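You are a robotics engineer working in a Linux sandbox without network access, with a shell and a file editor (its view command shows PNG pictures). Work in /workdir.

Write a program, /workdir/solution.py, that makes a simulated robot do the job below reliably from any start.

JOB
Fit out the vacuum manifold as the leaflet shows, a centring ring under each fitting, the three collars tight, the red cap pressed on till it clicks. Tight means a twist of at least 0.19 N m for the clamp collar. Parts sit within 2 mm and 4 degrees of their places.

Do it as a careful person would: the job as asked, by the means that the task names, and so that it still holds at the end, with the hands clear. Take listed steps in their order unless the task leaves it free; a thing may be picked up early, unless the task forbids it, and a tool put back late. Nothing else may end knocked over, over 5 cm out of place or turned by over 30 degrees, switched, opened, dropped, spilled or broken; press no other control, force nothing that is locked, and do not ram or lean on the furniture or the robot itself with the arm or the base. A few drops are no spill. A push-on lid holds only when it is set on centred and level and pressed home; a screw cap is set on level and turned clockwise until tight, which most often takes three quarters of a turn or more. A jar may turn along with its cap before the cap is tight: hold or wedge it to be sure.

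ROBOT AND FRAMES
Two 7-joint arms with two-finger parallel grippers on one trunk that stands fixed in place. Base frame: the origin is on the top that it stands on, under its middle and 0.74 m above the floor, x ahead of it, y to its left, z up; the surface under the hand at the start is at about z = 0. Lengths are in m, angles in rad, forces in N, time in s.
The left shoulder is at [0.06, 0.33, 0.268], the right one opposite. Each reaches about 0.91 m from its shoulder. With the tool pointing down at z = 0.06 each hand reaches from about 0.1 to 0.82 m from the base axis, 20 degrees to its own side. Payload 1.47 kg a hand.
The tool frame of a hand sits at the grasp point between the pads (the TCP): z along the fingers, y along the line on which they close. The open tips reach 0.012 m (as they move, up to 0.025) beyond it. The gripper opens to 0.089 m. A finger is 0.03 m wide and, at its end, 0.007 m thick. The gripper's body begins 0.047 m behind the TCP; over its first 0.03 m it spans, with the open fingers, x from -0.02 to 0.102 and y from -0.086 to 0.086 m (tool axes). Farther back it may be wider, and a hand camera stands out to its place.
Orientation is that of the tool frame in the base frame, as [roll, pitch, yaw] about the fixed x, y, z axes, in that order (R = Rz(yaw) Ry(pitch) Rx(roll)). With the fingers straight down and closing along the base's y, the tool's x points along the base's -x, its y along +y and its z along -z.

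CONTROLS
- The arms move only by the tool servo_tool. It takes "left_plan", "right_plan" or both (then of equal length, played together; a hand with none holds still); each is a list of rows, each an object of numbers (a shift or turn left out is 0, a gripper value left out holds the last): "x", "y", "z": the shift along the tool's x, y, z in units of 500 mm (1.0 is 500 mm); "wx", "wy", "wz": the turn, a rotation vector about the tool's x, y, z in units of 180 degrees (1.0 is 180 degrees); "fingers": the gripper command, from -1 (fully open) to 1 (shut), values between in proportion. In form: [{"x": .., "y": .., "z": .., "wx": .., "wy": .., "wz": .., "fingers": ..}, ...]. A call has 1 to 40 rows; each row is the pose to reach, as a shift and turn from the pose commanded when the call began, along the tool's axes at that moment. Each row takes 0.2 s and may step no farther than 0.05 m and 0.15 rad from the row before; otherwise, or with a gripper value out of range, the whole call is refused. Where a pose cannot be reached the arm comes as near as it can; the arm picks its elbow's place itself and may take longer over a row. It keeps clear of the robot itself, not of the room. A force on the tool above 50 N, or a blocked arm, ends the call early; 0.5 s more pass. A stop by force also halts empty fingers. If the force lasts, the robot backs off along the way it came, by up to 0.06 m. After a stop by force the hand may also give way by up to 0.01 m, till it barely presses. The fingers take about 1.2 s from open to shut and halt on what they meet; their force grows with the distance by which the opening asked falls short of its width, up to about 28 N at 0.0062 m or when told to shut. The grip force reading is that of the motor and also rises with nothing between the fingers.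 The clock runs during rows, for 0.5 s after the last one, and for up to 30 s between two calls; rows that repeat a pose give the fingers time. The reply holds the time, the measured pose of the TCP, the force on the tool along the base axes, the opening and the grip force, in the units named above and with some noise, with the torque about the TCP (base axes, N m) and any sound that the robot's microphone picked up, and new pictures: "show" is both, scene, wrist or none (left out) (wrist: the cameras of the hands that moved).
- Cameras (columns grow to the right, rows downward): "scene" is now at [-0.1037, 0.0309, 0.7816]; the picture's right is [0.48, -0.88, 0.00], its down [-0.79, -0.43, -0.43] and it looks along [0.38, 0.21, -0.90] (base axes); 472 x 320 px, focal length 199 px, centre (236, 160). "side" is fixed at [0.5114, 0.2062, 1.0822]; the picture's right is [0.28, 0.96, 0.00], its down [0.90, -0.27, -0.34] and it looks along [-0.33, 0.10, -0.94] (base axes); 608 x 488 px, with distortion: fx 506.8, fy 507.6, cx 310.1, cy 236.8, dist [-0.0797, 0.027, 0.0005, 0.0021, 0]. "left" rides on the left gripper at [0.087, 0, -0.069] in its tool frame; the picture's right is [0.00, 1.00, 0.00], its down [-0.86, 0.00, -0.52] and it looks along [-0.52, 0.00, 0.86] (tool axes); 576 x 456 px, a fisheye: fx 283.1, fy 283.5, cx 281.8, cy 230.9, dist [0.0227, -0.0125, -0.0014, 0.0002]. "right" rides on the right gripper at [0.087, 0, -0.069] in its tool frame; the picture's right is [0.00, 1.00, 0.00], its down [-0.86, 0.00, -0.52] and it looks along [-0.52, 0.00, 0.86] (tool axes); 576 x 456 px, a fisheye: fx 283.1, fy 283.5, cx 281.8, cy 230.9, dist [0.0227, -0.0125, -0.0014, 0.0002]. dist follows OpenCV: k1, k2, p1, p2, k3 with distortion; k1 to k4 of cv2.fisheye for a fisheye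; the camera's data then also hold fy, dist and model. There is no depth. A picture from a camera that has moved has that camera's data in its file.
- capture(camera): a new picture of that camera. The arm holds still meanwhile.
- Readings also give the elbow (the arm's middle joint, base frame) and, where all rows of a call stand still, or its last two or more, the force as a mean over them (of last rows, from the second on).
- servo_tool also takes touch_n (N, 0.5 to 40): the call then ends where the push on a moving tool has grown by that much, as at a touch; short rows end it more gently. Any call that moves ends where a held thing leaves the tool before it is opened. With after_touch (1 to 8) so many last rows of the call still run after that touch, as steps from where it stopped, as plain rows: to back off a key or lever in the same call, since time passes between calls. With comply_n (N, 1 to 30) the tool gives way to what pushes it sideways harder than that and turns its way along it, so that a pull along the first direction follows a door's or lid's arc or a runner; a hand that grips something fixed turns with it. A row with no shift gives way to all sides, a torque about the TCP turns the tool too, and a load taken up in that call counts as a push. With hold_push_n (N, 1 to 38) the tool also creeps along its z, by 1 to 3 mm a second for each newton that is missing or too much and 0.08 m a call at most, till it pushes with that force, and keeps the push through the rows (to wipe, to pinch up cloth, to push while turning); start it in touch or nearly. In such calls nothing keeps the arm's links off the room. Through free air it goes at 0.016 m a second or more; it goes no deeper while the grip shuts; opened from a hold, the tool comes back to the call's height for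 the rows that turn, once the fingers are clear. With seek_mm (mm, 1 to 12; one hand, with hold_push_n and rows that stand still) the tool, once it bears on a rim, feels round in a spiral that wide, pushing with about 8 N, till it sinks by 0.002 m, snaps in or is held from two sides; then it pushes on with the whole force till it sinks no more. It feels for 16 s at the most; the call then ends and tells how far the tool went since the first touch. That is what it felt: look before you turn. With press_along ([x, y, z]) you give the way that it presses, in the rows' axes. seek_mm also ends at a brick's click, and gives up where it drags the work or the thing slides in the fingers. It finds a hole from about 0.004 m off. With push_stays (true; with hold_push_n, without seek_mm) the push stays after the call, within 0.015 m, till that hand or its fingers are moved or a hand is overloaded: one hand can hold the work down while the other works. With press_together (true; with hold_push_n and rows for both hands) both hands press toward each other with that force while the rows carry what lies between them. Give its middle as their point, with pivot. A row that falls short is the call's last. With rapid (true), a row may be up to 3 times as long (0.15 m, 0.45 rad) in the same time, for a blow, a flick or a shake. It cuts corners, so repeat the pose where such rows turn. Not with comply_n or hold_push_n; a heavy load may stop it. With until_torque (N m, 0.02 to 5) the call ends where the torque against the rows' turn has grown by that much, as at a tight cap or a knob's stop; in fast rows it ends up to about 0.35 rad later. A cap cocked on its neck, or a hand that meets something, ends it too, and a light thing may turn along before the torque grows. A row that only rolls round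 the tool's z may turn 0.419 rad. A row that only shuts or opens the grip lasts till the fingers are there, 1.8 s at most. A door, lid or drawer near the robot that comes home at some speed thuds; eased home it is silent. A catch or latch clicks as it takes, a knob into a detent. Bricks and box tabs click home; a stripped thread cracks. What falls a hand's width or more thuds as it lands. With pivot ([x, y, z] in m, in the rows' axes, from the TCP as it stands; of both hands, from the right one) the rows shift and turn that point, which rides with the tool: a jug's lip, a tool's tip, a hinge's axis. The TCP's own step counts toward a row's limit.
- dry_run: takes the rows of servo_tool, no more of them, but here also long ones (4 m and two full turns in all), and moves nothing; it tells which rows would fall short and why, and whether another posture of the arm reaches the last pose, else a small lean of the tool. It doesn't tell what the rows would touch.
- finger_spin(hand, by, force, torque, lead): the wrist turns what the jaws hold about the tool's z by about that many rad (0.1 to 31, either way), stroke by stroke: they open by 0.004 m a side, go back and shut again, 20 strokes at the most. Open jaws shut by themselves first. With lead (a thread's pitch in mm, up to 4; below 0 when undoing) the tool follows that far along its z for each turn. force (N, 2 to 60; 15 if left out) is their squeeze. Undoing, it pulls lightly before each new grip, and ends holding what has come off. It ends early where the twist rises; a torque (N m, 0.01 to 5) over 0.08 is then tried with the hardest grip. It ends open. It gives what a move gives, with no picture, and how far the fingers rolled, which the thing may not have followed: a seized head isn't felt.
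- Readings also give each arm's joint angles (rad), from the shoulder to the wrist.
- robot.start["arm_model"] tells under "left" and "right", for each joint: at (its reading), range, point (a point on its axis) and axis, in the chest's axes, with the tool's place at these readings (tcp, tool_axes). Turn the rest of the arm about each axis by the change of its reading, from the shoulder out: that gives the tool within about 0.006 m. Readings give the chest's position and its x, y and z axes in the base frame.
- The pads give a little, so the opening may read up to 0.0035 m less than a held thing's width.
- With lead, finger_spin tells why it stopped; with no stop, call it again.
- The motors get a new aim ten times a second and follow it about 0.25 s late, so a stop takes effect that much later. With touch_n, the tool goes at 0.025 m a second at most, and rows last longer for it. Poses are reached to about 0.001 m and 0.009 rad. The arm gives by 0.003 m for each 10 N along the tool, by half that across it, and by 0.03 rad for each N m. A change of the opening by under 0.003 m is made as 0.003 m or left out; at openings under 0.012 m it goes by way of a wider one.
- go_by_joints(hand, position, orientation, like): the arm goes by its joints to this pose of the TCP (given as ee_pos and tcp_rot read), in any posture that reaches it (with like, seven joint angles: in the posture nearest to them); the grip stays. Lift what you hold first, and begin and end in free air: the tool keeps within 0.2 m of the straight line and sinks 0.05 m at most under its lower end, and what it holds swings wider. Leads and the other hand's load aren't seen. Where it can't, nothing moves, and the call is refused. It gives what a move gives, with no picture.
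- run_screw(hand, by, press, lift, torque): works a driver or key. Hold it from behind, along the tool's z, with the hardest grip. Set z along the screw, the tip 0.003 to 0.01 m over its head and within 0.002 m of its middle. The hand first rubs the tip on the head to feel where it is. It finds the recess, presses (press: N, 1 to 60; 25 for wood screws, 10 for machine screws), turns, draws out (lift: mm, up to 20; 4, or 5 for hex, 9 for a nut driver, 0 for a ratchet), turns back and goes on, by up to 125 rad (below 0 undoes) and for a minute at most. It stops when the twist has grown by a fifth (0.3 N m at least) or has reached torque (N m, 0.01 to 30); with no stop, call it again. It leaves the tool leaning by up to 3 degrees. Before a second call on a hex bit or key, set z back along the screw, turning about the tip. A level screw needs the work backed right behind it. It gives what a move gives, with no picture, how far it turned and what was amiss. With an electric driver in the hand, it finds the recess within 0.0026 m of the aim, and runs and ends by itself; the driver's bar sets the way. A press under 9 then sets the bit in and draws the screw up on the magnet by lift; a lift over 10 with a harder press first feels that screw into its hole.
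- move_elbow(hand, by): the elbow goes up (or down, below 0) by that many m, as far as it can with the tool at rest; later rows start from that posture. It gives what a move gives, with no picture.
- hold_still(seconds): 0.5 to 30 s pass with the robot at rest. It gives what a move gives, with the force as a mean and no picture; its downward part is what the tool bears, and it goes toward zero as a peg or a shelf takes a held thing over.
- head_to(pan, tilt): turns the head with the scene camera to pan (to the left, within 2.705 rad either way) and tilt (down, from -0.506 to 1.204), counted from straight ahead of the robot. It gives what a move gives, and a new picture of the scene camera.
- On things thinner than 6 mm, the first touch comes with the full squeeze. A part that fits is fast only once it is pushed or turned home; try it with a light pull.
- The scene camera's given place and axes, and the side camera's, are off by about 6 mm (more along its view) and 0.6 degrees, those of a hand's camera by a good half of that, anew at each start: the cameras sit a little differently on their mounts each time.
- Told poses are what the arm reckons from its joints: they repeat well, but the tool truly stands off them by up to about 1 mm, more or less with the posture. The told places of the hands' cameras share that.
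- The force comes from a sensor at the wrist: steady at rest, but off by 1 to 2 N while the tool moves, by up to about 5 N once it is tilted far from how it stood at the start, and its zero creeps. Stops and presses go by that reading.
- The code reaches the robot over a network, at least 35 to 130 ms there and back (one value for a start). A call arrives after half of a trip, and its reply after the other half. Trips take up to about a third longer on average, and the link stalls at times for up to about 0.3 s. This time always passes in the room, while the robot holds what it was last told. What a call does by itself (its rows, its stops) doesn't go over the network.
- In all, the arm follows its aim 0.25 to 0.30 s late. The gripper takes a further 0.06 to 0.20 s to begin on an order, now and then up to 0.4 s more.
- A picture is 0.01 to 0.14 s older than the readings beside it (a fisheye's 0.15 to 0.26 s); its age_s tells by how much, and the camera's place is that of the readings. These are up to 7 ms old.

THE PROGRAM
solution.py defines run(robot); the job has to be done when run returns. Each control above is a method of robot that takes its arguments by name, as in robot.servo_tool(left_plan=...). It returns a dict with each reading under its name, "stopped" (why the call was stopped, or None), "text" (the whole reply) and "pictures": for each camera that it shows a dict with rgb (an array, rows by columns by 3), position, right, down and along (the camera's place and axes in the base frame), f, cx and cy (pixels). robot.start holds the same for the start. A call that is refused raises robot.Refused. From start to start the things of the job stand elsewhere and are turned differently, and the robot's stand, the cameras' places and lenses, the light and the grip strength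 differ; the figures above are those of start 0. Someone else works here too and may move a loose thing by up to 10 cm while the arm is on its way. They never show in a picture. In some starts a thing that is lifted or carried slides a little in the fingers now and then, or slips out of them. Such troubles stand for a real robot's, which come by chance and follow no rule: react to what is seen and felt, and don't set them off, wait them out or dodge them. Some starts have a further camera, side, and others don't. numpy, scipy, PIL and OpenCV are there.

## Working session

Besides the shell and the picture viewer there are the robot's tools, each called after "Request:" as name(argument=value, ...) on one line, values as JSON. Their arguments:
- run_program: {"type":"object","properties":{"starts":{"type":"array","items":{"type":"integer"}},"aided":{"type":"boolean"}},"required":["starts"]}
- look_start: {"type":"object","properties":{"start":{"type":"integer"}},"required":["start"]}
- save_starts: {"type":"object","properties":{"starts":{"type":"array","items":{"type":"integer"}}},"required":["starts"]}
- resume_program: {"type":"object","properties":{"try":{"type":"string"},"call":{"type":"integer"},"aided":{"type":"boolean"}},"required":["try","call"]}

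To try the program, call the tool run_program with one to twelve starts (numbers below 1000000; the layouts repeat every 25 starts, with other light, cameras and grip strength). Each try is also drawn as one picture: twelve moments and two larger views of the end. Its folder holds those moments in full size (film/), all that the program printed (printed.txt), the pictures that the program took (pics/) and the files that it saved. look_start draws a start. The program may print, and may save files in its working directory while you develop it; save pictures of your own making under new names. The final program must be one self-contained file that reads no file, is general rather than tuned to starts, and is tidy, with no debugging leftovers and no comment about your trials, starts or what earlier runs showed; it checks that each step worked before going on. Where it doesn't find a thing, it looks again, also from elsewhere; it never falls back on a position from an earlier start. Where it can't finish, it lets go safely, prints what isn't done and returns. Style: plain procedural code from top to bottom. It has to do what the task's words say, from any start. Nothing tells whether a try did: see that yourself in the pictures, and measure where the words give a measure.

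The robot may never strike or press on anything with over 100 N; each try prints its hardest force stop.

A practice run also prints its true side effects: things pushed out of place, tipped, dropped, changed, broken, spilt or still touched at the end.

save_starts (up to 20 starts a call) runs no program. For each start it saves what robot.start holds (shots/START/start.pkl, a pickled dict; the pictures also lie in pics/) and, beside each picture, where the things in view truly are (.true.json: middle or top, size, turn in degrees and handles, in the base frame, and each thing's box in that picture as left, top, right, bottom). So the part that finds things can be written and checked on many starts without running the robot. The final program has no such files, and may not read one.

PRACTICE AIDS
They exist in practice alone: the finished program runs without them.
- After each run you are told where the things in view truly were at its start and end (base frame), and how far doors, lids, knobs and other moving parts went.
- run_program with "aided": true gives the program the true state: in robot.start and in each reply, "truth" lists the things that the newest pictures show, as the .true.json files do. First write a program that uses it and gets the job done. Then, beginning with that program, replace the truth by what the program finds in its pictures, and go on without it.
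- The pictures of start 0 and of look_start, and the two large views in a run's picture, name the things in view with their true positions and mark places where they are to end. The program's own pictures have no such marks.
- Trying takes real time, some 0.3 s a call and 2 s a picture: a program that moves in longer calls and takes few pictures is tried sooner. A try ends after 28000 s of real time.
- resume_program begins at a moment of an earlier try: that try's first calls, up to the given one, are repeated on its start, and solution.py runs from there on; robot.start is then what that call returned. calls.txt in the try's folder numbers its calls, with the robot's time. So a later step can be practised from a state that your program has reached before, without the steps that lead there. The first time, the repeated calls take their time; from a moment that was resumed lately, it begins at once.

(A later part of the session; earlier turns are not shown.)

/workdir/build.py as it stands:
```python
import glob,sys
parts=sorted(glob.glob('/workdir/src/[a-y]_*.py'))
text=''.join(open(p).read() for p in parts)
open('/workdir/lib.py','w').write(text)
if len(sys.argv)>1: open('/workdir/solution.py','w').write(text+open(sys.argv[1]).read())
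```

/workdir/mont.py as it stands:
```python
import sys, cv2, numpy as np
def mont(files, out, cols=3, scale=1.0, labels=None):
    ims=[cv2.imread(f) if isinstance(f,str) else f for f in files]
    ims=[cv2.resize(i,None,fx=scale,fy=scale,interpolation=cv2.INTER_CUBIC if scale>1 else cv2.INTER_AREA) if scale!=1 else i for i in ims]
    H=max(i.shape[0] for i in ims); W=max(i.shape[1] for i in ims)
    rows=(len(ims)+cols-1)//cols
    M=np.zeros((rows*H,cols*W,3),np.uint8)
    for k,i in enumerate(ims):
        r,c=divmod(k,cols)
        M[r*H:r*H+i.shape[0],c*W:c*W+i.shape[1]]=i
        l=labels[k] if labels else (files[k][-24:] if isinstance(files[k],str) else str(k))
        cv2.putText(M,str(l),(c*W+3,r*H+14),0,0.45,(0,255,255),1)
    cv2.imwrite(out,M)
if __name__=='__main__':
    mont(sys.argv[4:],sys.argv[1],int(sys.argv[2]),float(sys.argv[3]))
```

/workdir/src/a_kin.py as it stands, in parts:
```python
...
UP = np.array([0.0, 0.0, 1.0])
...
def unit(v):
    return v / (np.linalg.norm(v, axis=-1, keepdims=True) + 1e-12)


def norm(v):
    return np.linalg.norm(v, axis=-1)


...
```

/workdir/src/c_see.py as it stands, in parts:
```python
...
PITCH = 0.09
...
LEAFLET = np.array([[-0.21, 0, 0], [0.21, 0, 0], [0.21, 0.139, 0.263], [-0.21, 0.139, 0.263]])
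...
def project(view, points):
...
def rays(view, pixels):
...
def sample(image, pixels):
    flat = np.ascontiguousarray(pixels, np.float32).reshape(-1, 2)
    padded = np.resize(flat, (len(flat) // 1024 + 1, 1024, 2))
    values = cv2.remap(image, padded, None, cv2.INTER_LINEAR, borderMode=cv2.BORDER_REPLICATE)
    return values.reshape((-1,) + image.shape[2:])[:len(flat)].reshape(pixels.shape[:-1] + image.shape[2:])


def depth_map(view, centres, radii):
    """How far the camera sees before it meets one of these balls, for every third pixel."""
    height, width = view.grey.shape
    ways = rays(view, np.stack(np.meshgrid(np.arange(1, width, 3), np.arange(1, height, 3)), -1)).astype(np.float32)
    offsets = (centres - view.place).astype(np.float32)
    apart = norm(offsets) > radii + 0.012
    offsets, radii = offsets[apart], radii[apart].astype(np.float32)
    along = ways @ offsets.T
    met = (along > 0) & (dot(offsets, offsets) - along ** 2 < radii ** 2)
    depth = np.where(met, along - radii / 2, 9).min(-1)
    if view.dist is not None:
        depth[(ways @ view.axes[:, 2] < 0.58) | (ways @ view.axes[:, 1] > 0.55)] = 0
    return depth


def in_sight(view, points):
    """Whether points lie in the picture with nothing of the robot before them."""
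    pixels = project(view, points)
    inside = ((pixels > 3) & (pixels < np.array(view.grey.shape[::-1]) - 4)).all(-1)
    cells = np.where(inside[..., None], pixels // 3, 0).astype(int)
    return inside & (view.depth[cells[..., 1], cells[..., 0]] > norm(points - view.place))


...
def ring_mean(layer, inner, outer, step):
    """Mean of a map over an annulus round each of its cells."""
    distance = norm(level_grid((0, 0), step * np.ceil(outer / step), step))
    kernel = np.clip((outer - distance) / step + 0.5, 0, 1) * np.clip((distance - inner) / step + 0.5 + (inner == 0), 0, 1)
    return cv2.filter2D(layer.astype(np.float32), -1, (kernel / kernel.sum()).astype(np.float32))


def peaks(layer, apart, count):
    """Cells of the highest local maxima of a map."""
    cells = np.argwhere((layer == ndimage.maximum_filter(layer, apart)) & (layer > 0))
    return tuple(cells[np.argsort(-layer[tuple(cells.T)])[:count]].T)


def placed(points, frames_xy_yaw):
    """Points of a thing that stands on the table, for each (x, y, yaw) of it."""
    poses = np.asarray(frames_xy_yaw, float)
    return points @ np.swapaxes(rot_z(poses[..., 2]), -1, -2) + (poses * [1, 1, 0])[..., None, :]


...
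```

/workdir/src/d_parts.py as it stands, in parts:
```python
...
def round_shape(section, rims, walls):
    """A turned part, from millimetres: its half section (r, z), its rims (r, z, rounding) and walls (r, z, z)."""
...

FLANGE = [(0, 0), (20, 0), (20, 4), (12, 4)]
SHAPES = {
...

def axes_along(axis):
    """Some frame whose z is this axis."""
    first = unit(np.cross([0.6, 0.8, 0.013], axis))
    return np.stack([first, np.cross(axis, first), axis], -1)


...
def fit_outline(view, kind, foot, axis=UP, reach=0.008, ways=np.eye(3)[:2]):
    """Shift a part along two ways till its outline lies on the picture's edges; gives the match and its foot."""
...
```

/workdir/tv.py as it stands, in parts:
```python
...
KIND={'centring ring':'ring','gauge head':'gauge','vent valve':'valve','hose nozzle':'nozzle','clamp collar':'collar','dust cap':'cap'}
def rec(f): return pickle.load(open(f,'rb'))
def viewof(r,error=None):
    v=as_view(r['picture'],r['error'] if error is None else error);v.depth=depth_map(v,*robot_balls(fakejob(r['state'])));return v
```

View /workdir/v/a.png

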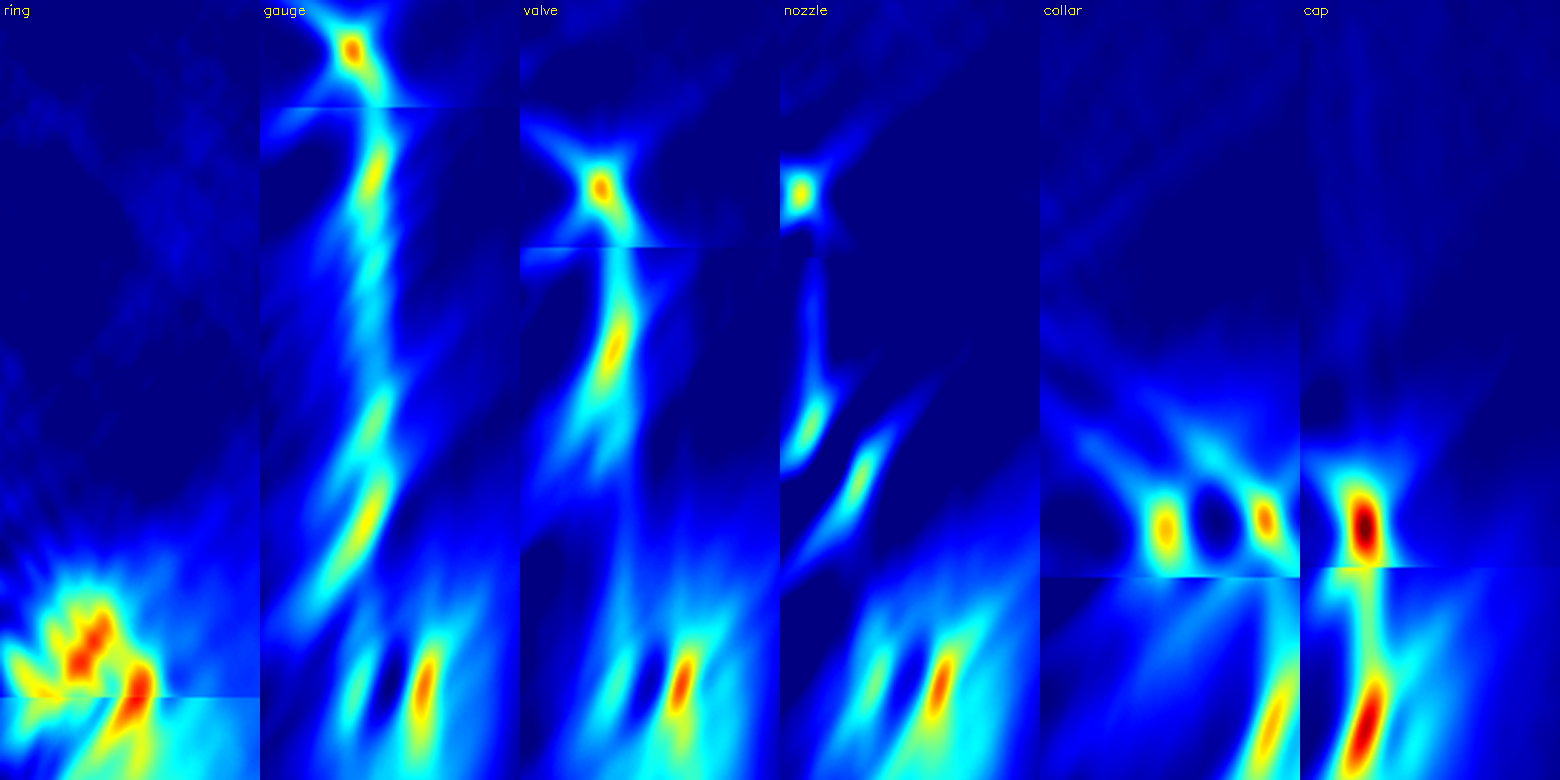

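```bash
cd /workdir && python3 - <<'EOF'
s=open('src/d_parts.py').read()
old=s[s.index('FLANGE = ['):s.index('def axes_along')]
new='''FLANGE = [(0, 0), (20, 0), (20, 5), (12, 5)]
FLANGE_RIMS = [(20, 1, 0), (20, 5, 0)]
SHAPES = {
    "port": round_shape([(0, 0), (20.5, 0), (20.5, 4), (14, 4), (14, 0)], [(10.3, 0, 0)], []),
    "ring": round_shape([(10.5, 0), (13, 0), (13, 3), (16.3, 3), (17.5, 5), (16.3, 7), (13, 7), (13, 10), (10.5, 10)],
                        [(15, 5.1, 2.7), (13, 9.7, 0), (10.4, 9.7, 0)], []),
    "gauge": round_shape(FLANGE + [(12, 20), (15, 21), (15, 66), (13.5, 69), (0, 69)],
                         FLANGE_RIMS + [(14.7, 21, 0), (13.5, 69, 0)], [(15, 22, 65)]),
    "valve": round_shape(FLANGE + [(12, 37), (13.3, 38), (13.3, 53), (12.2, 55), (0, 55)],
                         FLANGE_RIMS + [(13.2, 38, 0), (12.2, 55, 0)], [(13.3, 39, 53)]),
    "nozzle": round_shape(FLANGE + [(12, 26), (6.3, 31), (6.1, 54.3), (0, 54.3)],
                          FLANGE_RIMS + [(12, 26, 0), (6.5, 30.5, 0), (6.1, 54.3, 0)], [(12, 8, 25), (6.5, 32, 52)]),
    "collar": round_shape([(21, 0), (26.7, 0), (26.7, 22), (16.3, 22), (16.3, 15), (21, 15)],
                          [(26.8, 0.7, 0), (26.6, 21.8, 0), (16.3, 21.5, 0)], [(26.7, 2, 21)]),
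    "cap": round_shape([(0, 0), (10.5, 0), (10.5, 21.5), (5, 23), (0, 23)],
                       [(10.5, 0.7, 0), (10.3, 21.5, 0)], [(10.5, 2, 21)])}
# What gives a part away: weights of red, green and blue (or edges), its height, and annuli (from, to, weight).
DARK = (-1 / 3, -1 / 3, -1 / 3)
CLUES = {"ring": (DARK, 0.005, [(0.0135, 0.0175, 1), (0.021, 0.026, -0.5), (0, 0.012, -0.5)]),
         "gauge": ((-0.5, -0.5, 1), 0.062, [(0, 0.012, 1), (0.034, 0.042, -1)]),
         "valve": ((-0.5, 1, -0.5), 0.05, [(0, 0.011, 1), (0.028, 0.036, -1)]),
         "nozzle": (None, 0.008, [(0, 0.022, 2), (0.036, 0.046, -2)]),
         "collar": (DARK, 0.014, [(0.016, 0.024, 1), (0.036, 0.042, -1)]),
         "cap": ((1, -0.5, -0.5), 0.015, [(0, 0.008, 1), (0.02, 0.028, -1)])}
PEG_Z = 0.016


'''
s=s.replace(old,new)
s+='''

def weight_of(view, points):
    """How much a picture counts for these points: more from near and from above, nothing where they are hidden."""
    offset = view.place - points
    return in_sight(view, points) * (offset[..., 2] > 0.45 * norm(offset)) * (view.focal[0] / 283 * 0.25 / norm(offset)) ** 2


def clue_map(views, kind, grid, step):
    """How much each place of a level grid looks like the foot of such a part, over several pictures."""
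    mix, height, annuli = CLUES[kind]
    points = grid + height * UP
    total, weights = np.zeros(grid.shape[:2]), np.full(grid.shape[:2], 0.03)
    for view in views:
        weight = weight_of(view, points)
        if weight.any():
            layer = sample(norm(view.edges) if mix is None else view.colour @ np.float32(mix), project(view, points))
            free = (weight > 0).astype(np.float32)
            shares = [ring_mean(free, inner, outer, step) for inner, outer, _ in annuli]
            clue = sum(factor * ring_mean(layer * free, inner, outer, step) / (share + 1e-3)
                       for (inner, outer, factor), share in zip(annuli, shares))
            weight = weight * (shares[0] > 0.5) * (np.min(shares, 0) > 0.3)
            total, weights = total + weight * clue, weights + weight
    return total / weights


def confirm(views, kind, foot, axis=UP, reach=0.008):
    """Fit a part in the three pictures that show it best; gives the mean match and its foot."""
    body = foot + np.linspace(0, SHAPES[kind].height, 3)[:, None] * axis
    weights = np.array([weight_of(view, body).mean() for view in views])
    best = [k for k in np.argsort(-weights)[:3] if weights[k] > 0.1]
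    if not best:
        return 0.0, foot
    scores, feet = zip(*(fit_outline(views[k], kind, foot, axis, reach) for k in best))
    return np.average(scores, weights=weights[best]), np.average(feet, 0, weights[best] * (np.array(scores) + 1e-3) ** 2)
'''
open('src/d_parts.py','w').write(s)
s=open('src/c_see.py').read()
s+='''

def mask_furniture(view, manifold, leaflet):
    """Let the leaflet and the manifold's pipe hide what lies behind them, as the robot does."""
    pipe = [(x, 0, 0.036) for x in np.arange(-0.12, 0.121, 0.012)] + [(x, 0, 0.056) for x in (-PITCH, 0, PITCH)]
    depth = np.minimum(view.depth, depth_map(view, placed(np.array(pipe), manifold), np.full(len(pipe), 0.021)))
    corner, across, _, up = placed(LEAFLET, leaflet)
    face = np.linalg.inv(np.array([across - corner, up - corner, unit(np.cross(across - corner, up - corner))]))
    eye, ways = (view.place - corner) @ face, depth_rays(view) @ face
    reach = -eye[2] / (ways[..., 2] + 1e-9)
    met = (reach > 0) & (np.abs(eye[:2] + reach[..., None] * ways[..., :2] - 0.5) < 0.54).all(-1)
    return SimpleNamespace(**{**vars(view), "depth": np.where(met, np.minimum(depth, reach - 0.03), depth)})
'''
s=s.replace('''def depth_map(view, centres, radii):
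    """How far the camera sees before it meets one of these balls, for every third pixel."""
    height, width = view.grey.shape
    ways = rays(view, np.stack(np.meshgrid(np.arange(1, width, 3), np.arange(1, height, 3)), -1)).astype(np.float32)
''','''def depth_rays(view):
    height, width = view.grey.shape
    return rays(view, np.stack(np.meshgrid(np.arange(1, width, 3), np.arange(1, height, 3)), -1)).astype(np.float32)


def depth_map(view, centres, radii):
    """How far the camera sees before it meets one of these balls, for every third pixel."""
    ways = depth_rays(view)
''')
open('src/c_see.py','w').write(s)
EOF
python3 build.py
cat > t13.py <<'EOF'
from tv import *
import sys
res={k:[[],[]] for k in CLUES}
for d in sorted(glob.glob('runs/01[345]*')):
    if not os.path.exists(d+'/cal.pkl'): continue
    E,M,Lf=rec(d+'/cal.pkl');M=M['left'];R=[rec(f) for f in sorted(glob.glob(d+'/v*.pkl'))[1:]];t0=time.time()
    V=[mask_furniture(viewof(r,E[r['camera']]),M,Lf) for r in R];t1=time.time()
    T={(t['name'],tuple(t['centre'])) for r in R for t in r['truth'] if t['name'] in KIND}
    step=0.003;grid=placed(np.stack(np.meshgrid(np.arange(-.58,.58,step),np.arange(-.3,.36,step),0.,indexing='ij'),-1).reshape(-1,3),M).reshape(387,-1,3)
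    out=''
    for k in CLUES:
        g=grid+UP*(PEG_Z if k=='ring' else 0);c=clue_map(V,k,g,step);cells=peaks(c,11,12 if k=='nozzle' else 5)
        tr=[np.array(p) for n,p in T if KIND[n]==k];got=0
        for p,cl in zip(g[cells],c[cells]):
            s,ft=confirm(V,k,p);e=min([norm(t[:2]-ft[:2]) for t in tr]+[9])
            near=min((norm(np.array(q[:2])-ft[:2]),KIND[n]) for n,q in T)
            if e<0.006: res[k][0].append((cl,s,e,d[-2:]));got+=1
            else: res[k][1].append((cl,s,near[0],near[1],d[-2:],ft[:2].round(2).tolist()))
        if got<(3 if k in('ring','collar') else 1): out+=f' MISS {k}'
    print(d[-7:],'%.1f %.1f'%(t1-t0,time.time()-t1),out,end=';',flush=True)
for k,(a,b) in res.items():
    A=np.array([x[:3] for x in a]);print('\n',k,len(a),'clue',np.sort(A[:,0])[:4].round(2),'edge',np.sort(A[:,1])[:4].round(2),'err',np.sort(A[:,2])[[len(A)//2,-2,-1]])
    for x in sorted(b,key=lambda x:-x[0]*x[1])[:7 if k=='nozzle' else 3]: print('     false %.2f %.2f %.3f'%x[:3],*x[3:])
pickle.dump(res,open('det.pkl','wb'))
EOF
python3 t13.py
```

```text
_start1 1.5 4.9  MISS nozzle;_start8 1.4 4.5 ;start25 1.0 4.4  MISS nozzle;start27 1.6 5.1 ;start29 1.7 5.1 ;start30 1.4 5.2 ;start32 1.4 4.7 ;start34 1.2 4.4 ;start36 1.4 5.4 ;start37 1.7 5.3  MISS nozzle;start38 1.4 4.9 ;start39 1.3 5.1 ;start43 1.7 6.6 ;start44 1.8 5.7 ;start45 1.7 6.1 ;start47 1.4 5.5  MISS nozzle;start49 1.5 5.7 ;
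 ring 51 clue [0.42 0.42 0.43 0.43] edge [0.45 0.46 0.46 0.47] err [0.0013 0.0025 0.0028]
     false 0.24 0.51 0.008 collar 47 [-0.08, 0.09]
     false 0.34 0.24 0.012 collar 37 [0.15, 0.03]
     false 0.22 0.32 0.002 collar t8 [0.37, 0.15]

 gauge 17 clue [0.51 0.53 0.57 0.58] edge [0.41 0.41 0.42 0.43] err [0.0008 0.0013 0.0015]
     false 0.14 0.31 0.195 collar t8 [0.03, -0.02]
     false 0.13 0.34 0.090 collar 37 [0.03, -0.02]
     false 0.13 0.33 0.107 collar 27 [0.03, -0.03]

 valve 17 clue [0.37 0.4  0.43 0.44] edge [0.39 0.41 0.43 0.43] err [0.0011 0.0022 0.0025]
     false 0.08 0.22 0.006 collar 45 [0.2, -0.08]
     false 0.05 0.17 0.004 cap t1 [0.46, -0.54]
     false 0.06 0.12 0.045 cap 39 [0.25, 0.15]

 nozzle 13 clue [0.37 0.39 0.39 0.4 ] edge [0.16 0.23 0.3  0.32] err [0.0014 0.0043 0.0047]
     false 0.48 0.29 0.003 cap 49 [0.13, -0.04]
     false 0.43 0.33 0.074 cap 29 [0.04, -0.02]
     false 0.38 0.33 0.098 collar 27 [0.04, -0.02]
     false 0.44 0.28 0.001 ring 47 [0.42, 0.55]
     false 0.44 0.27 0.001 ring 49 [0.38, 0.55]
     false 0.45 0.25 0.003 ring 32 [0.13, -0.04]
     false 0.59 0.19 0.001 cap 32 [0.45, -0.5]

 collar 51 clue [0.68 0.71 0.73 0.75] edge [0.38 0.46 0.48 0.5 ] err [0.0008 0.004  0.0043]
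     false 0.64 0.19 0.054 gauge 43 [0.03, 0.02]
     false 0.46 0.21 0.001 ring 44 [0.47, 0.33]
     false 0.54 0.17 0.078 gauge 34 [0.28, 0.3]

 cap 17 clue [0.89 0.9  0.9  0.92] edge [0.47 0.65 0.66 0.66] err [0.0004 0.0015 0.0017]
     false 0.26 0.28 0.103 ring 32 [0.03, -0.03]
     false 0.18 0.19 0.036 gauge 44 [0.32, 0.21]
     false 0.16 0.21 0.035 gauge 47 [0.5, 0.27]
```

```bash
cd /workdir && ls && wc -l src/*.py && cat build.py && cat src/a_kin.py src/b_move.py
```

```text
__pycache__
build.py
cam.py
cleft8.npy
cr8.npy
cright8.npy
det.pkl
dev.py
dev2.py
hook.py
k0.py
k1.py
k2.py
k3.py
kin.py
lay.py
lib.py
m1.py
m2.py
m3.py
manifolds.pkl
mastmodel.py
mastviews.pkl
mont.py
pics
ports8.npy
ports8left.npy
ports8right.npy
runs
shots
solution.py
src
start0
t1.py
t10.py
t11.py
t12.py
t13.py
t2.py
t3.py
t4.py
t5.py
t6.py
t7.py
t8.py
t9.py
tail.py
tv.py
v
x1.py
x2.py
  311 src/a_kin.py
   74 src/b_move.py
  192 src/c_see.py
  129 src/d_parts.py
  141 src/e_room.py
  847 total
import glob,sys
parts=sorted(glob.glob('/workdir/src/[a-y]_*.py'))
text=''.join(open(p).read() for p in parts)
open('/workdir/lib.py','w').write(text)
if len(sys.argv)>1: open('/workdir/solution.py','w').write(text+open(sys.argv[1]).read())
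"""Fit out the vacuum manifold: rings, fittings, collars and the red cap."""
import itertools
from types import SimpleNamespace

import cv2
import numpy as np
from scipy import ndimage
from scipy.optimize import least_squares
from scipy.spatial.transform import Rotation

# ---------------------------------------------------------------- the robot

HANDS = ("left", "right")
OTHER = {"left": "right", "right": "left"}
SHOULDER = {"left": np.array([0.06, 0.33, 0.268]), "right": np.array([0.06, -0.33, 0.268])}
SIGN = {"left": np.array([-1.0, 1, -1, 1, -1, 1, -1]), "right": np.ones(7)}
LINKS = np.array([[0, 0, 0], [0, 0, 0], [0, 0, 0.293], [0.0525, 0, 0],
                  [-0.0775, 0, 0.3425], [0, 0, 0], [-0.076, 0, 0.097]])
FLANGE_TO_TCP = 0.1498
LOW = np.array([-3.054, -2.024, -3.054, -0.052, -3.054, -1.658, -3.054])
HIGH = np.array([3.054, 2.059, 3.054, 3.159, 3.054, 3.106, 3.054])
FLIP = np.diag([-1.0, -1.0, 1.0])
UP = np.array([0.0, 0.0, 1.0])
FULL_WIDTH = 0.0888
CAMERA_AT = np.array([0.087, 0.0, -0.069])

# Capsules (frame, from, to, radius) of the right arm; frame 7 is the tool's. The left mirrors it.
ARM_CAPSULES = [
    (0, (0, -0.02, 0), (0, 0.07, 0), 0.052),
    (1, (0, 0.075, 0), (0, 0.075, 0.11), 0.048), (1, (0, 0.04, 0.11), (0, -0.02, 0.11), 0.05),
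    (1, (0, 0, 0.16), (0, 0, 0.2), 0.046),
    (2, (0, 0, -0.05), (0.0525, 0, 0), 0.05), (2, (0.0525, 0.015, 0), (0.0525, -0.07, 0), 0.048),
    (3, (-0.04, -0.07, 0.03), (-0.0775, -0.07, 0.06), 0.046), (3, (-0.0775, 0, 0.05), (-0.0775, 0, 0.19), 0.047),
    (4, (0, -0.03, -0.115), (0, -0.06, -0.08), 0.036), (4, (0, -0.06, -0.04), (0, -0.06, 0), 0.04),
    (5, (0, 0, 0), (-0.076, 0, -0.01), 0.044), (5, (-0.076, 0, 0.025), (-0.076, 0, 0.07), 0.042),
    (7, (0, 0, -0.145), (0, 0, -0.115), 0.04), (7, (0, -0.025, -0.08), (0, 0.025, -0.08), 0.031),
    (7, (0.012, -0.03, -0.06), (0.012, 0.03, -0.06), 0.013), (7, (-0.012, -0.03, -0.06), (-0.012, 0.03, -0.06), 0.013),
    (7, (0.04, 0, -0.088), (0.065, 0, -0.08), 0.012), (7, (0.087, 0, -0.074), (0.087, 0, -0.074), 0.023),
    (7, (-0.04, -0.012, -0.125), (-0.04, 0.012, -0.125), 0.02),
    (7, (-0.035, -0.012, -0.095), (-0.035, 0.012, -0.095), 0.018)]
# Balls of one finger: x, y beyond the pad, height over the tip, radius.
FINGER_BALLS = np.array([
    [-0.011, 0.0035, 0.004, 0.0045], [0, 0.0035, 0.004, 0.0045], [0.011, 0.0035, 0.004, 0.0045],
    [-0.009, 0.005, 0.015, 0.007], [0.009, 0.005, 0.015, 0.007],
    [-0.007, 0.008, 0.029, 0.009], [0.007, 0.008, 0.029, 0.009],
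    [0, 0.016, 0.045, 0.016], [0, 0.025, 0.063, 0.017]])
# The camera mast: capsules (from, to, radius), and the middle and half size of the plate at its foot.
MAST = [((0, 0, 0.02), (0, 0, 0.06), 0.046), ((-0.078, 0, 0.1), (-0.078, 0, 0.1), 0.035),
        ((0, 0, 0.1), (-0.16, 0, 0.76), 0.024), ((-0.16, 0, 0.8), (-0.16, 0, 0.8), 0.11)]
MAST_PLATE = np.array([[-0.003, 0, 0.098], [0.077, 0.028, 0.009]])


def unit(v):
    return v / (np.linalg.norm(v, axis=-1, keepdims=True) + 1e-12)


def norm(v):
    return np.linalg.norm(v, axis=-1)


def dot(a, b):
    return (a * b).sum(-1)


def wrap(angle):
    return (angle + np.pi) % (2 * np.pi) - np.pi


def rot_z(angle):
    angle = np.asarray(angle, float)
    c, s, o = np.cos(angle), np.sin(angle), np.zeros_like(angle)
    return np.stack([c, -s, o, s, c, o, o, o, o + 1], -1).reshape(angle.shape + (3, 3))


def rot_y(angle):
    angle = np.asarray(angle, float)
    c, s, o = np.cos(angle), np.sin(angle), np.zeros_like(angle)
    return np.stack([c, o, s, o, o + 1, o, -s, o, c], -1).reshape(angle.shape + (3, 3))


def from_rotvec(vector):
    return Rotation.from_rotvec(vector).as_matrix()


def to_rotvec(matrix):
    return Rotation.from_matrix(matrix).as_rotvec()


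def pointing_down(yaw, lean=0.0):
    """Tool axes with the camera looking towards yaw; a lean above 0 swings the wrist away from the camera."""
    return rot_z(yaw) @ np.diag([-1.0, 1.0, -1.0]) @ rot_y(lean)


def yaw_of(axes):
    return np.arctan2(-axes[0, 1], axes[1, 1])


def tip_reach(width):
    """How far the finger tips reach beyond the TCP at this opening."""
    return np.sqrt(0.055 ** 2 - (width / 2 - 0.0089) ** 2) - 0.030


def frames(hand, joints):
    """Place and axes of the seven joints and of the tool."""
    angles = np.asarray(joints, float) * SIGN[hand]
    place = np.broadcast_to(SHOULDER[hand], angles.shape[:-1] + (3,))
    axes = np.broadcast_to(np.eye(3), angles.shape[:-1] + (3, 3))
    out = []
    for j in range(7):
        place = place + axes @ LINKS[j]
        axes = axes @ (rot_y if j % 2 else rot_z)(angles[..., j])
        out.append((place, axes))
    out.append((place + axes[..., 2] * FLANGE_TO_TCP, axes @ FLIP))
    return out


def postures(hand, place, axes, count=120):
    """Joint angles that reach a tool pose, in closed form for a sweep of the last joint."""
    a7 = np.linspace(-2.9, 2.9, count)
    r6 = axes @ FLIP @ rot_z(-a7)
    wrist = place - axes[:, 2] * FLANGE_TO_TCP - r6 @ LINKS[6] - SHOULDER[hand]
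    reach = norm(wrist)
    upper, fore = LINKS[2] + LINKS[3], LINKS[4]
    y6 = r6[:, :, 1]
    flat = wrist - dot(wrist, y6)[:, None] * y6
    found = []
    with np.errstate(invalid="ignore", divide="ignore"):
        a4 = (np.arccos((reach ** 2 - upper @ upper - fore @ fore) / (2 * norm(upper) * norm(fore)))
              + np.arctan2(upper[0], upper[2]) - np.arctan2(fore[0], fore[2]))
        local = upper @ rot_y(a4) + fore
        cosine = (local[:, 2] / norm(flat))[:, None]
        for cone, side in itertools.product((1, -1), (1, -1)):
            z4 = cosine * unit(flat) + cone * np.sqrt(1 - cosine ** 2) * np.cross(y6, unit(flat))
            x4 = (wrist - local[:, 2:] * z4) / local[:, :1]
            r4 = np.stack([x4, np.cross(z4, x4), z4], -1)
            r3, rest = r4 @ rot_y(-a4), np.swapaxes(r4, 1, 2) @ r6
            found.append(np.stack([
                np.arctan2(side * r3[:, 1, 2], side * r3[:, 0, 2]), side * np.arccos(r3[:, 2, 2]),
                np.arctan2(side * r3[:, 2, 1], -side * r3[:, 2, 0]), a4,
                np.arctan2(-rest[:, 0, 1], rest[:, 1, 1]), np.arctan2(-rest[:, 2, 0], rest[:, 2, 2]), a7], -1))
    joints = np.concatenate(found) * SIGN[hand]
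    return joints[((joints > LOW + 0.1) & (joints < HIGH - 0.1)).all(1)]


def follow(hand, joints, place, axes):
    """The postures (steps, arms, 7) that arms pass while their tools go straight to a pose."""
    joints = np.array(joints, float).reshape(-1, 7)
    from_place, from_axes = (np.array(a) for a in frames(hand, joints)[7])
    turn = to_rotvec(axes @ np.swapaxes(from_axes, 1, 2))
    steps = int(max(2, np.ceil(norm(place - from_place).max() / 0.015), np.ceil(norm(turn).max() / 0.12)))
    passed = []
    for share in np.arange(1, steps + 1) / steps:
        aim_place, aim_axes = from_place + share * (place - from_place), from_rotvec(share * turn) @ from_axes
        for _ in range(2):
            chain = frames(hand, joints)
            spins = np.stack([chain[j][1][:, :, 1 if j % 2 else 2] * SIGN[hand][j] for j in range(7)], 1)
            levers = np.stack([chain[7][0] - chain[j][0] for j in range(7)], 1)
            jac = np.concatenate([np.cross(spins, levers), spins], 2)
            miss = np.concatenate([aim_place - chain[7][0], to_rotvec(aim_axes @ np.swapaxes(chain[7][1], 1, 2))], 1)
            step = jac @ np.linalg.solve(np.swapaxes(jac, 1, 2) @ jac + 1e-4 * np.eye(6), miss[:, :, None])
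            joints = joints + np.clip(step[:, :, 0], -0.3, 0.3)
        passed.append(joints)
    passed = np.array(passed)
    lost = (norm(frames(hand, joints)[7][0] - place) > 0.002) | ((passed < LOW + 0.03) | (passed > HIGH - 0.03)).any((0, 2))
    return passed, ~lost


# ---------------------------------------------------------------- clearance

def arm_balls(hand):
    rows = []
    for frame, a, b, radius in ARM_CAPSULES:
        count = int(np.ceil(norm(np.subtract(b, a)) / radius)) + 1
        rows += [(frame, *point, radius) for point in np.linspace(a, b, count)]
    return np.array(rows) * [1, 1, -1 if hand == "left" else 1, 1, 1]


ARM_BALLS = {hand: arm_balls(hand) for hand in HANDS}


def hand_balls(width, load=None):
    """Balls (x, y, z, radius) of the fingers and of what they hold, in the tool's frame."""
    finger = FINGER_BALLS * [1, 1, -1, 1] + [0, width / 2, tip_reach(width), 0]
    knuckle = np.append((finger[-1, :3] + [0, 0.035, -0.09]) / 2, 0.018)
    side = np.vstack([finger, knuckle])
    return np.vstack([side, side * [1, -1, 1, 1]] + ([] if load is None else [load]))


def body_balls(hand, joints, width, load=None):
    """Centres (postures, balls, 3), radii and frame numbers of a whole arm."""
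    extra = hand_balls(width, load)
    balls = np.vstack([ARM_BALLS[hand], np.c_[np.full(len(extra), 7), extra]])
    chain = frames(hand, np.reshape(joints, (-1, 7)))
    link = balls[:, 0].astype(int)
    centres = np.concatenate([chain[j][0][:, None] + balls[link == j, 1:4] @ np.swapaxes(chain[j][1], 1, 2)
                              for j in np.unique(link)], 1)
    return centres, balls[:, 4], link


def gap_to_capsule(points, a, b, radius):
    a, span = np.asarray(a, float), np.subtract(b, a)
    along = np.clip((points - a) @ span / (span @ span + 1e-12), 0, 1)
    return norm(points - a - along[..., None] * span) - radius


def gap_to_post(points, x, y, radius, top):
    out, over = np.hypot(points[..., 0] - x, points[..., 1] - y) - radius, points[..., 2] - top
    return np.hypot(np.maximum(out, 0), np.maximum(over, 0)) + np.minimum(np.maximum(out, over), 0)


def gap_to_balls(points, centres, radii):
    squares = dot(points, points)[..., None] + dot(centres, centres) - 2 * points @ centres.T
    return (np.sqrt(np.maximum(squares, 0)) - radii).min(-1)


def gap_to_things(points, room):
    """Distance to the things on the table, less the berth that each is given."""
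    gap = np.full(points.shape[:-1], 1.0)
    for post in room["posts"]:
        gap = np.minimum(gap, gap_to_post(points, *post))
    for capsule in room["capsules"]:
        gap = np.minimum(gap, gap_to_capsule(points, *capsule))
    for planes in room["solids"]:
        gap = np.minimum(gap, (points @ planes[:, :3].T - planes[:, 3]).max(-1))
    return gap


def gap_to_trunk(points):
    gap = norm(np.maximum(np.abs(points - MAST_PLATE[0]) - MAST_PLATE[1], 0))
    for capsule in MAST:
        gap = np.minimum(gap, gap_to_capsule(points, *capsule))
    gap = np.minimum(gap, gap_to_post(points, 0, 0, 0.05, 0.04))
    for x, y, _ in SHOULDER.values():
        gap = np.minimum(gap, gap_to_post(points, x, y, 0.048, 0.27))
        gap = np.minimum(gap, gap_to_post(points, x, y, 0.064, 0.012))
        gap = np.minimum(gap, gap_to_post(points, x - 0.07, y, 0.028, 0.05))
    return gap


def clearance(hand, joints, room, width, load=None):
    """Room left round the arm, and round the hand with its load, for each posture."""
    centres, radii, link = body_balls(hand, joints, width, load)
    outer = link >= 2
    gap = gap_to_things(centres, room) - radii
    gap[:, outer] = np.minimum(gap[:, outer], gap_to_trunk(centres[:, outer]) - radii[outer] - 0.006)
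    gap = np.minimum(gap, gap_to_balls(centres, *room["other arm"]) - radii - 0.025)
    far, near = link >= 5, link <= 2
    apart = norm(centres[:, far, None] - centres[:, None, near]) - radii[near]
    gap[:, far] = np.minimum(gap[:, far], apart.min(-1) - radii[far] - 0.008)
    far, near = link == 7, link == 3
    apart = norm(centres[:, far, None] - centres[:, None, near]) - radii[near]
    gap[:, far] = np.minimum(gap[:, far], apart.min(-1) - radii[far])
    bulky = np.arange(len(radii)) < len(ARM_BALLS[hand])
    gap[:, bulky] = np.minimum(gap[:, bulky], centres[:, bulky, 2] - radii[bulky])
    gap[:, ~bulky] = np.minimum(gap[:, ~bulky], 3 * (centres[:, ~bulky, 2] - radii[~bulky]) + 0.012)
    return np.minimum(gap[:, link < 7].min(1) - 0.01, gap[:, link == 7].min(1))


def awkwardness(joints):
    """How far postures are from elbow up, wrist straight and the joints in mid range."""
    joints = np.asarray(joints)
    edge = np.maximum(0, 0.5 - np.minimum(joints - LOW, HIGH - joints))
    return (0.5 * joints[..., 4] ** 2 + 0.15 * joints[..., 2] ** 2 + 0.03 * joints[..., 0] ** 2
            + 0.02 * joints[..., 6] ** 2 + 3 * (edge ** 2).sum(-1) + 2 * np.maximum(0, 0.6 - joints[..., 5]))


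def between(a, b, step=0.04):
    weights = np.array([1, 1, 0.7, 0.7, 0.5, 0.4, 0.2])
    return np.linspace(a, b, int(np.abs((b - a) * weights).max() / step) + 2)


def joint_path(hand, start, goal, room, width, load, seed=0):
    """Postures between which the arm can go straight by its joints, or None."""
    at_ends = clearance(hand, [start, goal], room, width, load)

    def free(a, b):
        way = between(a, b, 0.025)
        needed = np.minimum(0.015, np.minimum(at_ends[0] - 0.003 + 0.05 * norm(way - start),
                                              at_ends[1] - 0.003 + 0.05 * norm(way - goal)))
        return all((clearance(hand, way[k::4], room, width, load) >= needed[k::4]).all()
                   for k in (2, 0, 1, 3) if len(way) > k)

    if free(start, goal):
        return [goal]
    rng = np.random.default_rng(seed)
    trees = [[(start, None)], [(goal, None)]]
    for attempt in range(1500):
        grown, other = trees[attempt % 2], trees[1 - attempt % 2]
        share = rng.uniform(-0.2, 1.2)
        spread = np.array([0.7, 0.5, 0.5, 0.5, 0.4, 0.5, 1.0]) * min(0.4 + attempt / 200, 2.0)
        sample = np.clip(start + share * (goal - start) + spread * rng.normal(size=7), LOW + 0.12, HIGH - 0.12)
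        nearest = min(grown, key=lambda node: norm(node[0] - sample))
        sample = nearest[0] + (sample - nearest[0]) * min(1.0, rng.uniform(0.3, 1.2) / norm(sample - nearest[0]))
        if not free(nearest[0], sample):
            continue
        grown.append((sample, nearest))
        partner = min(other, key=lambda node: norm(node[0] - sample))
        if free(sample, partner[0]):
            halves = []
            for node in (grown[-1], partner)[::-1 if attempt % 2 else 1]:
                halves.append([])
                while node:
                    halves[-1].append(node[0])
                    node = node[1]
            way = halves[0][::-1] + halves[1]
            path, here = [], 0
            while here < len(way) - 1:
                here = next(k for k in range(len(way) - 1, here, -1) if k == here + 1 or free(way[here], way[k]))
                path.append(way[here])
            return path
    return None


# ---------------------------------------------------------------- moving

PARKED = np.array([0.0, -0.4, 0.0, 0.9, 0.0, 2.3, 0.0])


class Setback(Exception):
    """A step did not work out as planned."""


def order(job, control, **arguments):
    reply = getattr(job.robot, control)(**arguments)
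    job.state.update(reply)
    return reply


def reading(job, hand, name):
    return np.array(job.state[f"{hand}_{name}"], float)


def tool_pose(job, hand):
    return reading(job, hand, "ee_pos"), Rotation.from_euler("xyz", reading(job, hand, "tcp_rot")).as_matrix()


def servo(job, hand, place, axes=None, step=0.02, turn_step=0.12, rest=0, **options):
    """Take the tool straight to a pose. Rows count from the pose last commanded, which job.aim tracks."""
    from_place, from_axes = job.aim[hand]
    axes = from_axes if axes is None else axes
    shift, turn = (place - from_place) @ from_axes, to_rotvec(from_axes.T @ axes)
    count = int(np.clip(np.ceil(max(norm(shift) / step, norm(turn) / turn_step)), 1, 40 - rest))
    shares = np.append(np.arange(1, count + 1) / count, np.ones(rest))
    rows = [dict(zip(("x", "y", "z", "wx", "wy", "wz"), (share * np.append(shift / 0.5, turn / np.pi)).tolist()))
            for share in shares]
    reply = order(job, "servo_tool", **{f"{hand}_plan": rows}, **options)
    job.aim[hand] = (np.array(place, float), axes)
    if reply["stopped"] and "on the row's line" in reply["stopped"]:
        way = unit(place - from_place)
        job.aim[hand] = (from_place + way * ((tool_pose(job, hand)[0] - from_place) @ way), axes)
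    elif reply["stopped"]:
        job.aim[hand] = tool_pose(job, hand)
    return reply


def set_opening(job, hand, width):
    """Open the fingers to a width, or shut them for 0, and return the width that they reach."""
    order(job, "servo_tool", **{f"{hand}_plan": [{"fingers": float(np.clip(1 - 2 * width / FULL_WIDTH, -1, 1))}]})
    return float(reading(job, hand, "width"))


def go_by_joints(job, hand, start, goal):
    """One straight leg in joint space, halved where the tool would stray far from its own straight line."""
    track = frames(hand, np.linspace(start, goal, 21))[7][0]
    if gap_to_capsule(track, track[0], track[-1], 0).max() > 0.12 or track[:, 2].min() < track[[0, -1], 2].min() - 0.03:
        go_by_joints(job, hand, start, (start + goal) / 2)
        go_by_joints(job, hand, (start + goal) / 2, goal)
        return
    place, axes = frames(hand, goal)[7]
    try:
        reply = order(job, "go_by_joints", hand=hand, position=place.tolist(), like=goal.tolist(),
                      orientation=Rotation.from_matrix(axes).as_euler("xyz").tolist())
    except job.robot.Refused as refusal:
        raise Setback(f"the {hand} arm refused a move: {refusal}")
    job.aim[hand] = tool_pose(job, hand) if reply["stopped"] else (place, axes)
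    if reply["stopped"]:
        raise Setback(f"the {hand} arm was stopped on its way: {reply['stopped']}")


def stand_up(job, hand):
    """Draw an arm up over its own base, where it hides little and is out of the other's way."""
    place, axes = job.aim[hand]
    servo(job, hand, np.append(place[:2], max(place[2], 0.40)), step=0.04)
    joints = reading(job, hand, "joint angles")
    go_by_joints(job, hand, joints, PARKED + joints * [1, 0, 0, 0, 0, 0, 0.5])
```

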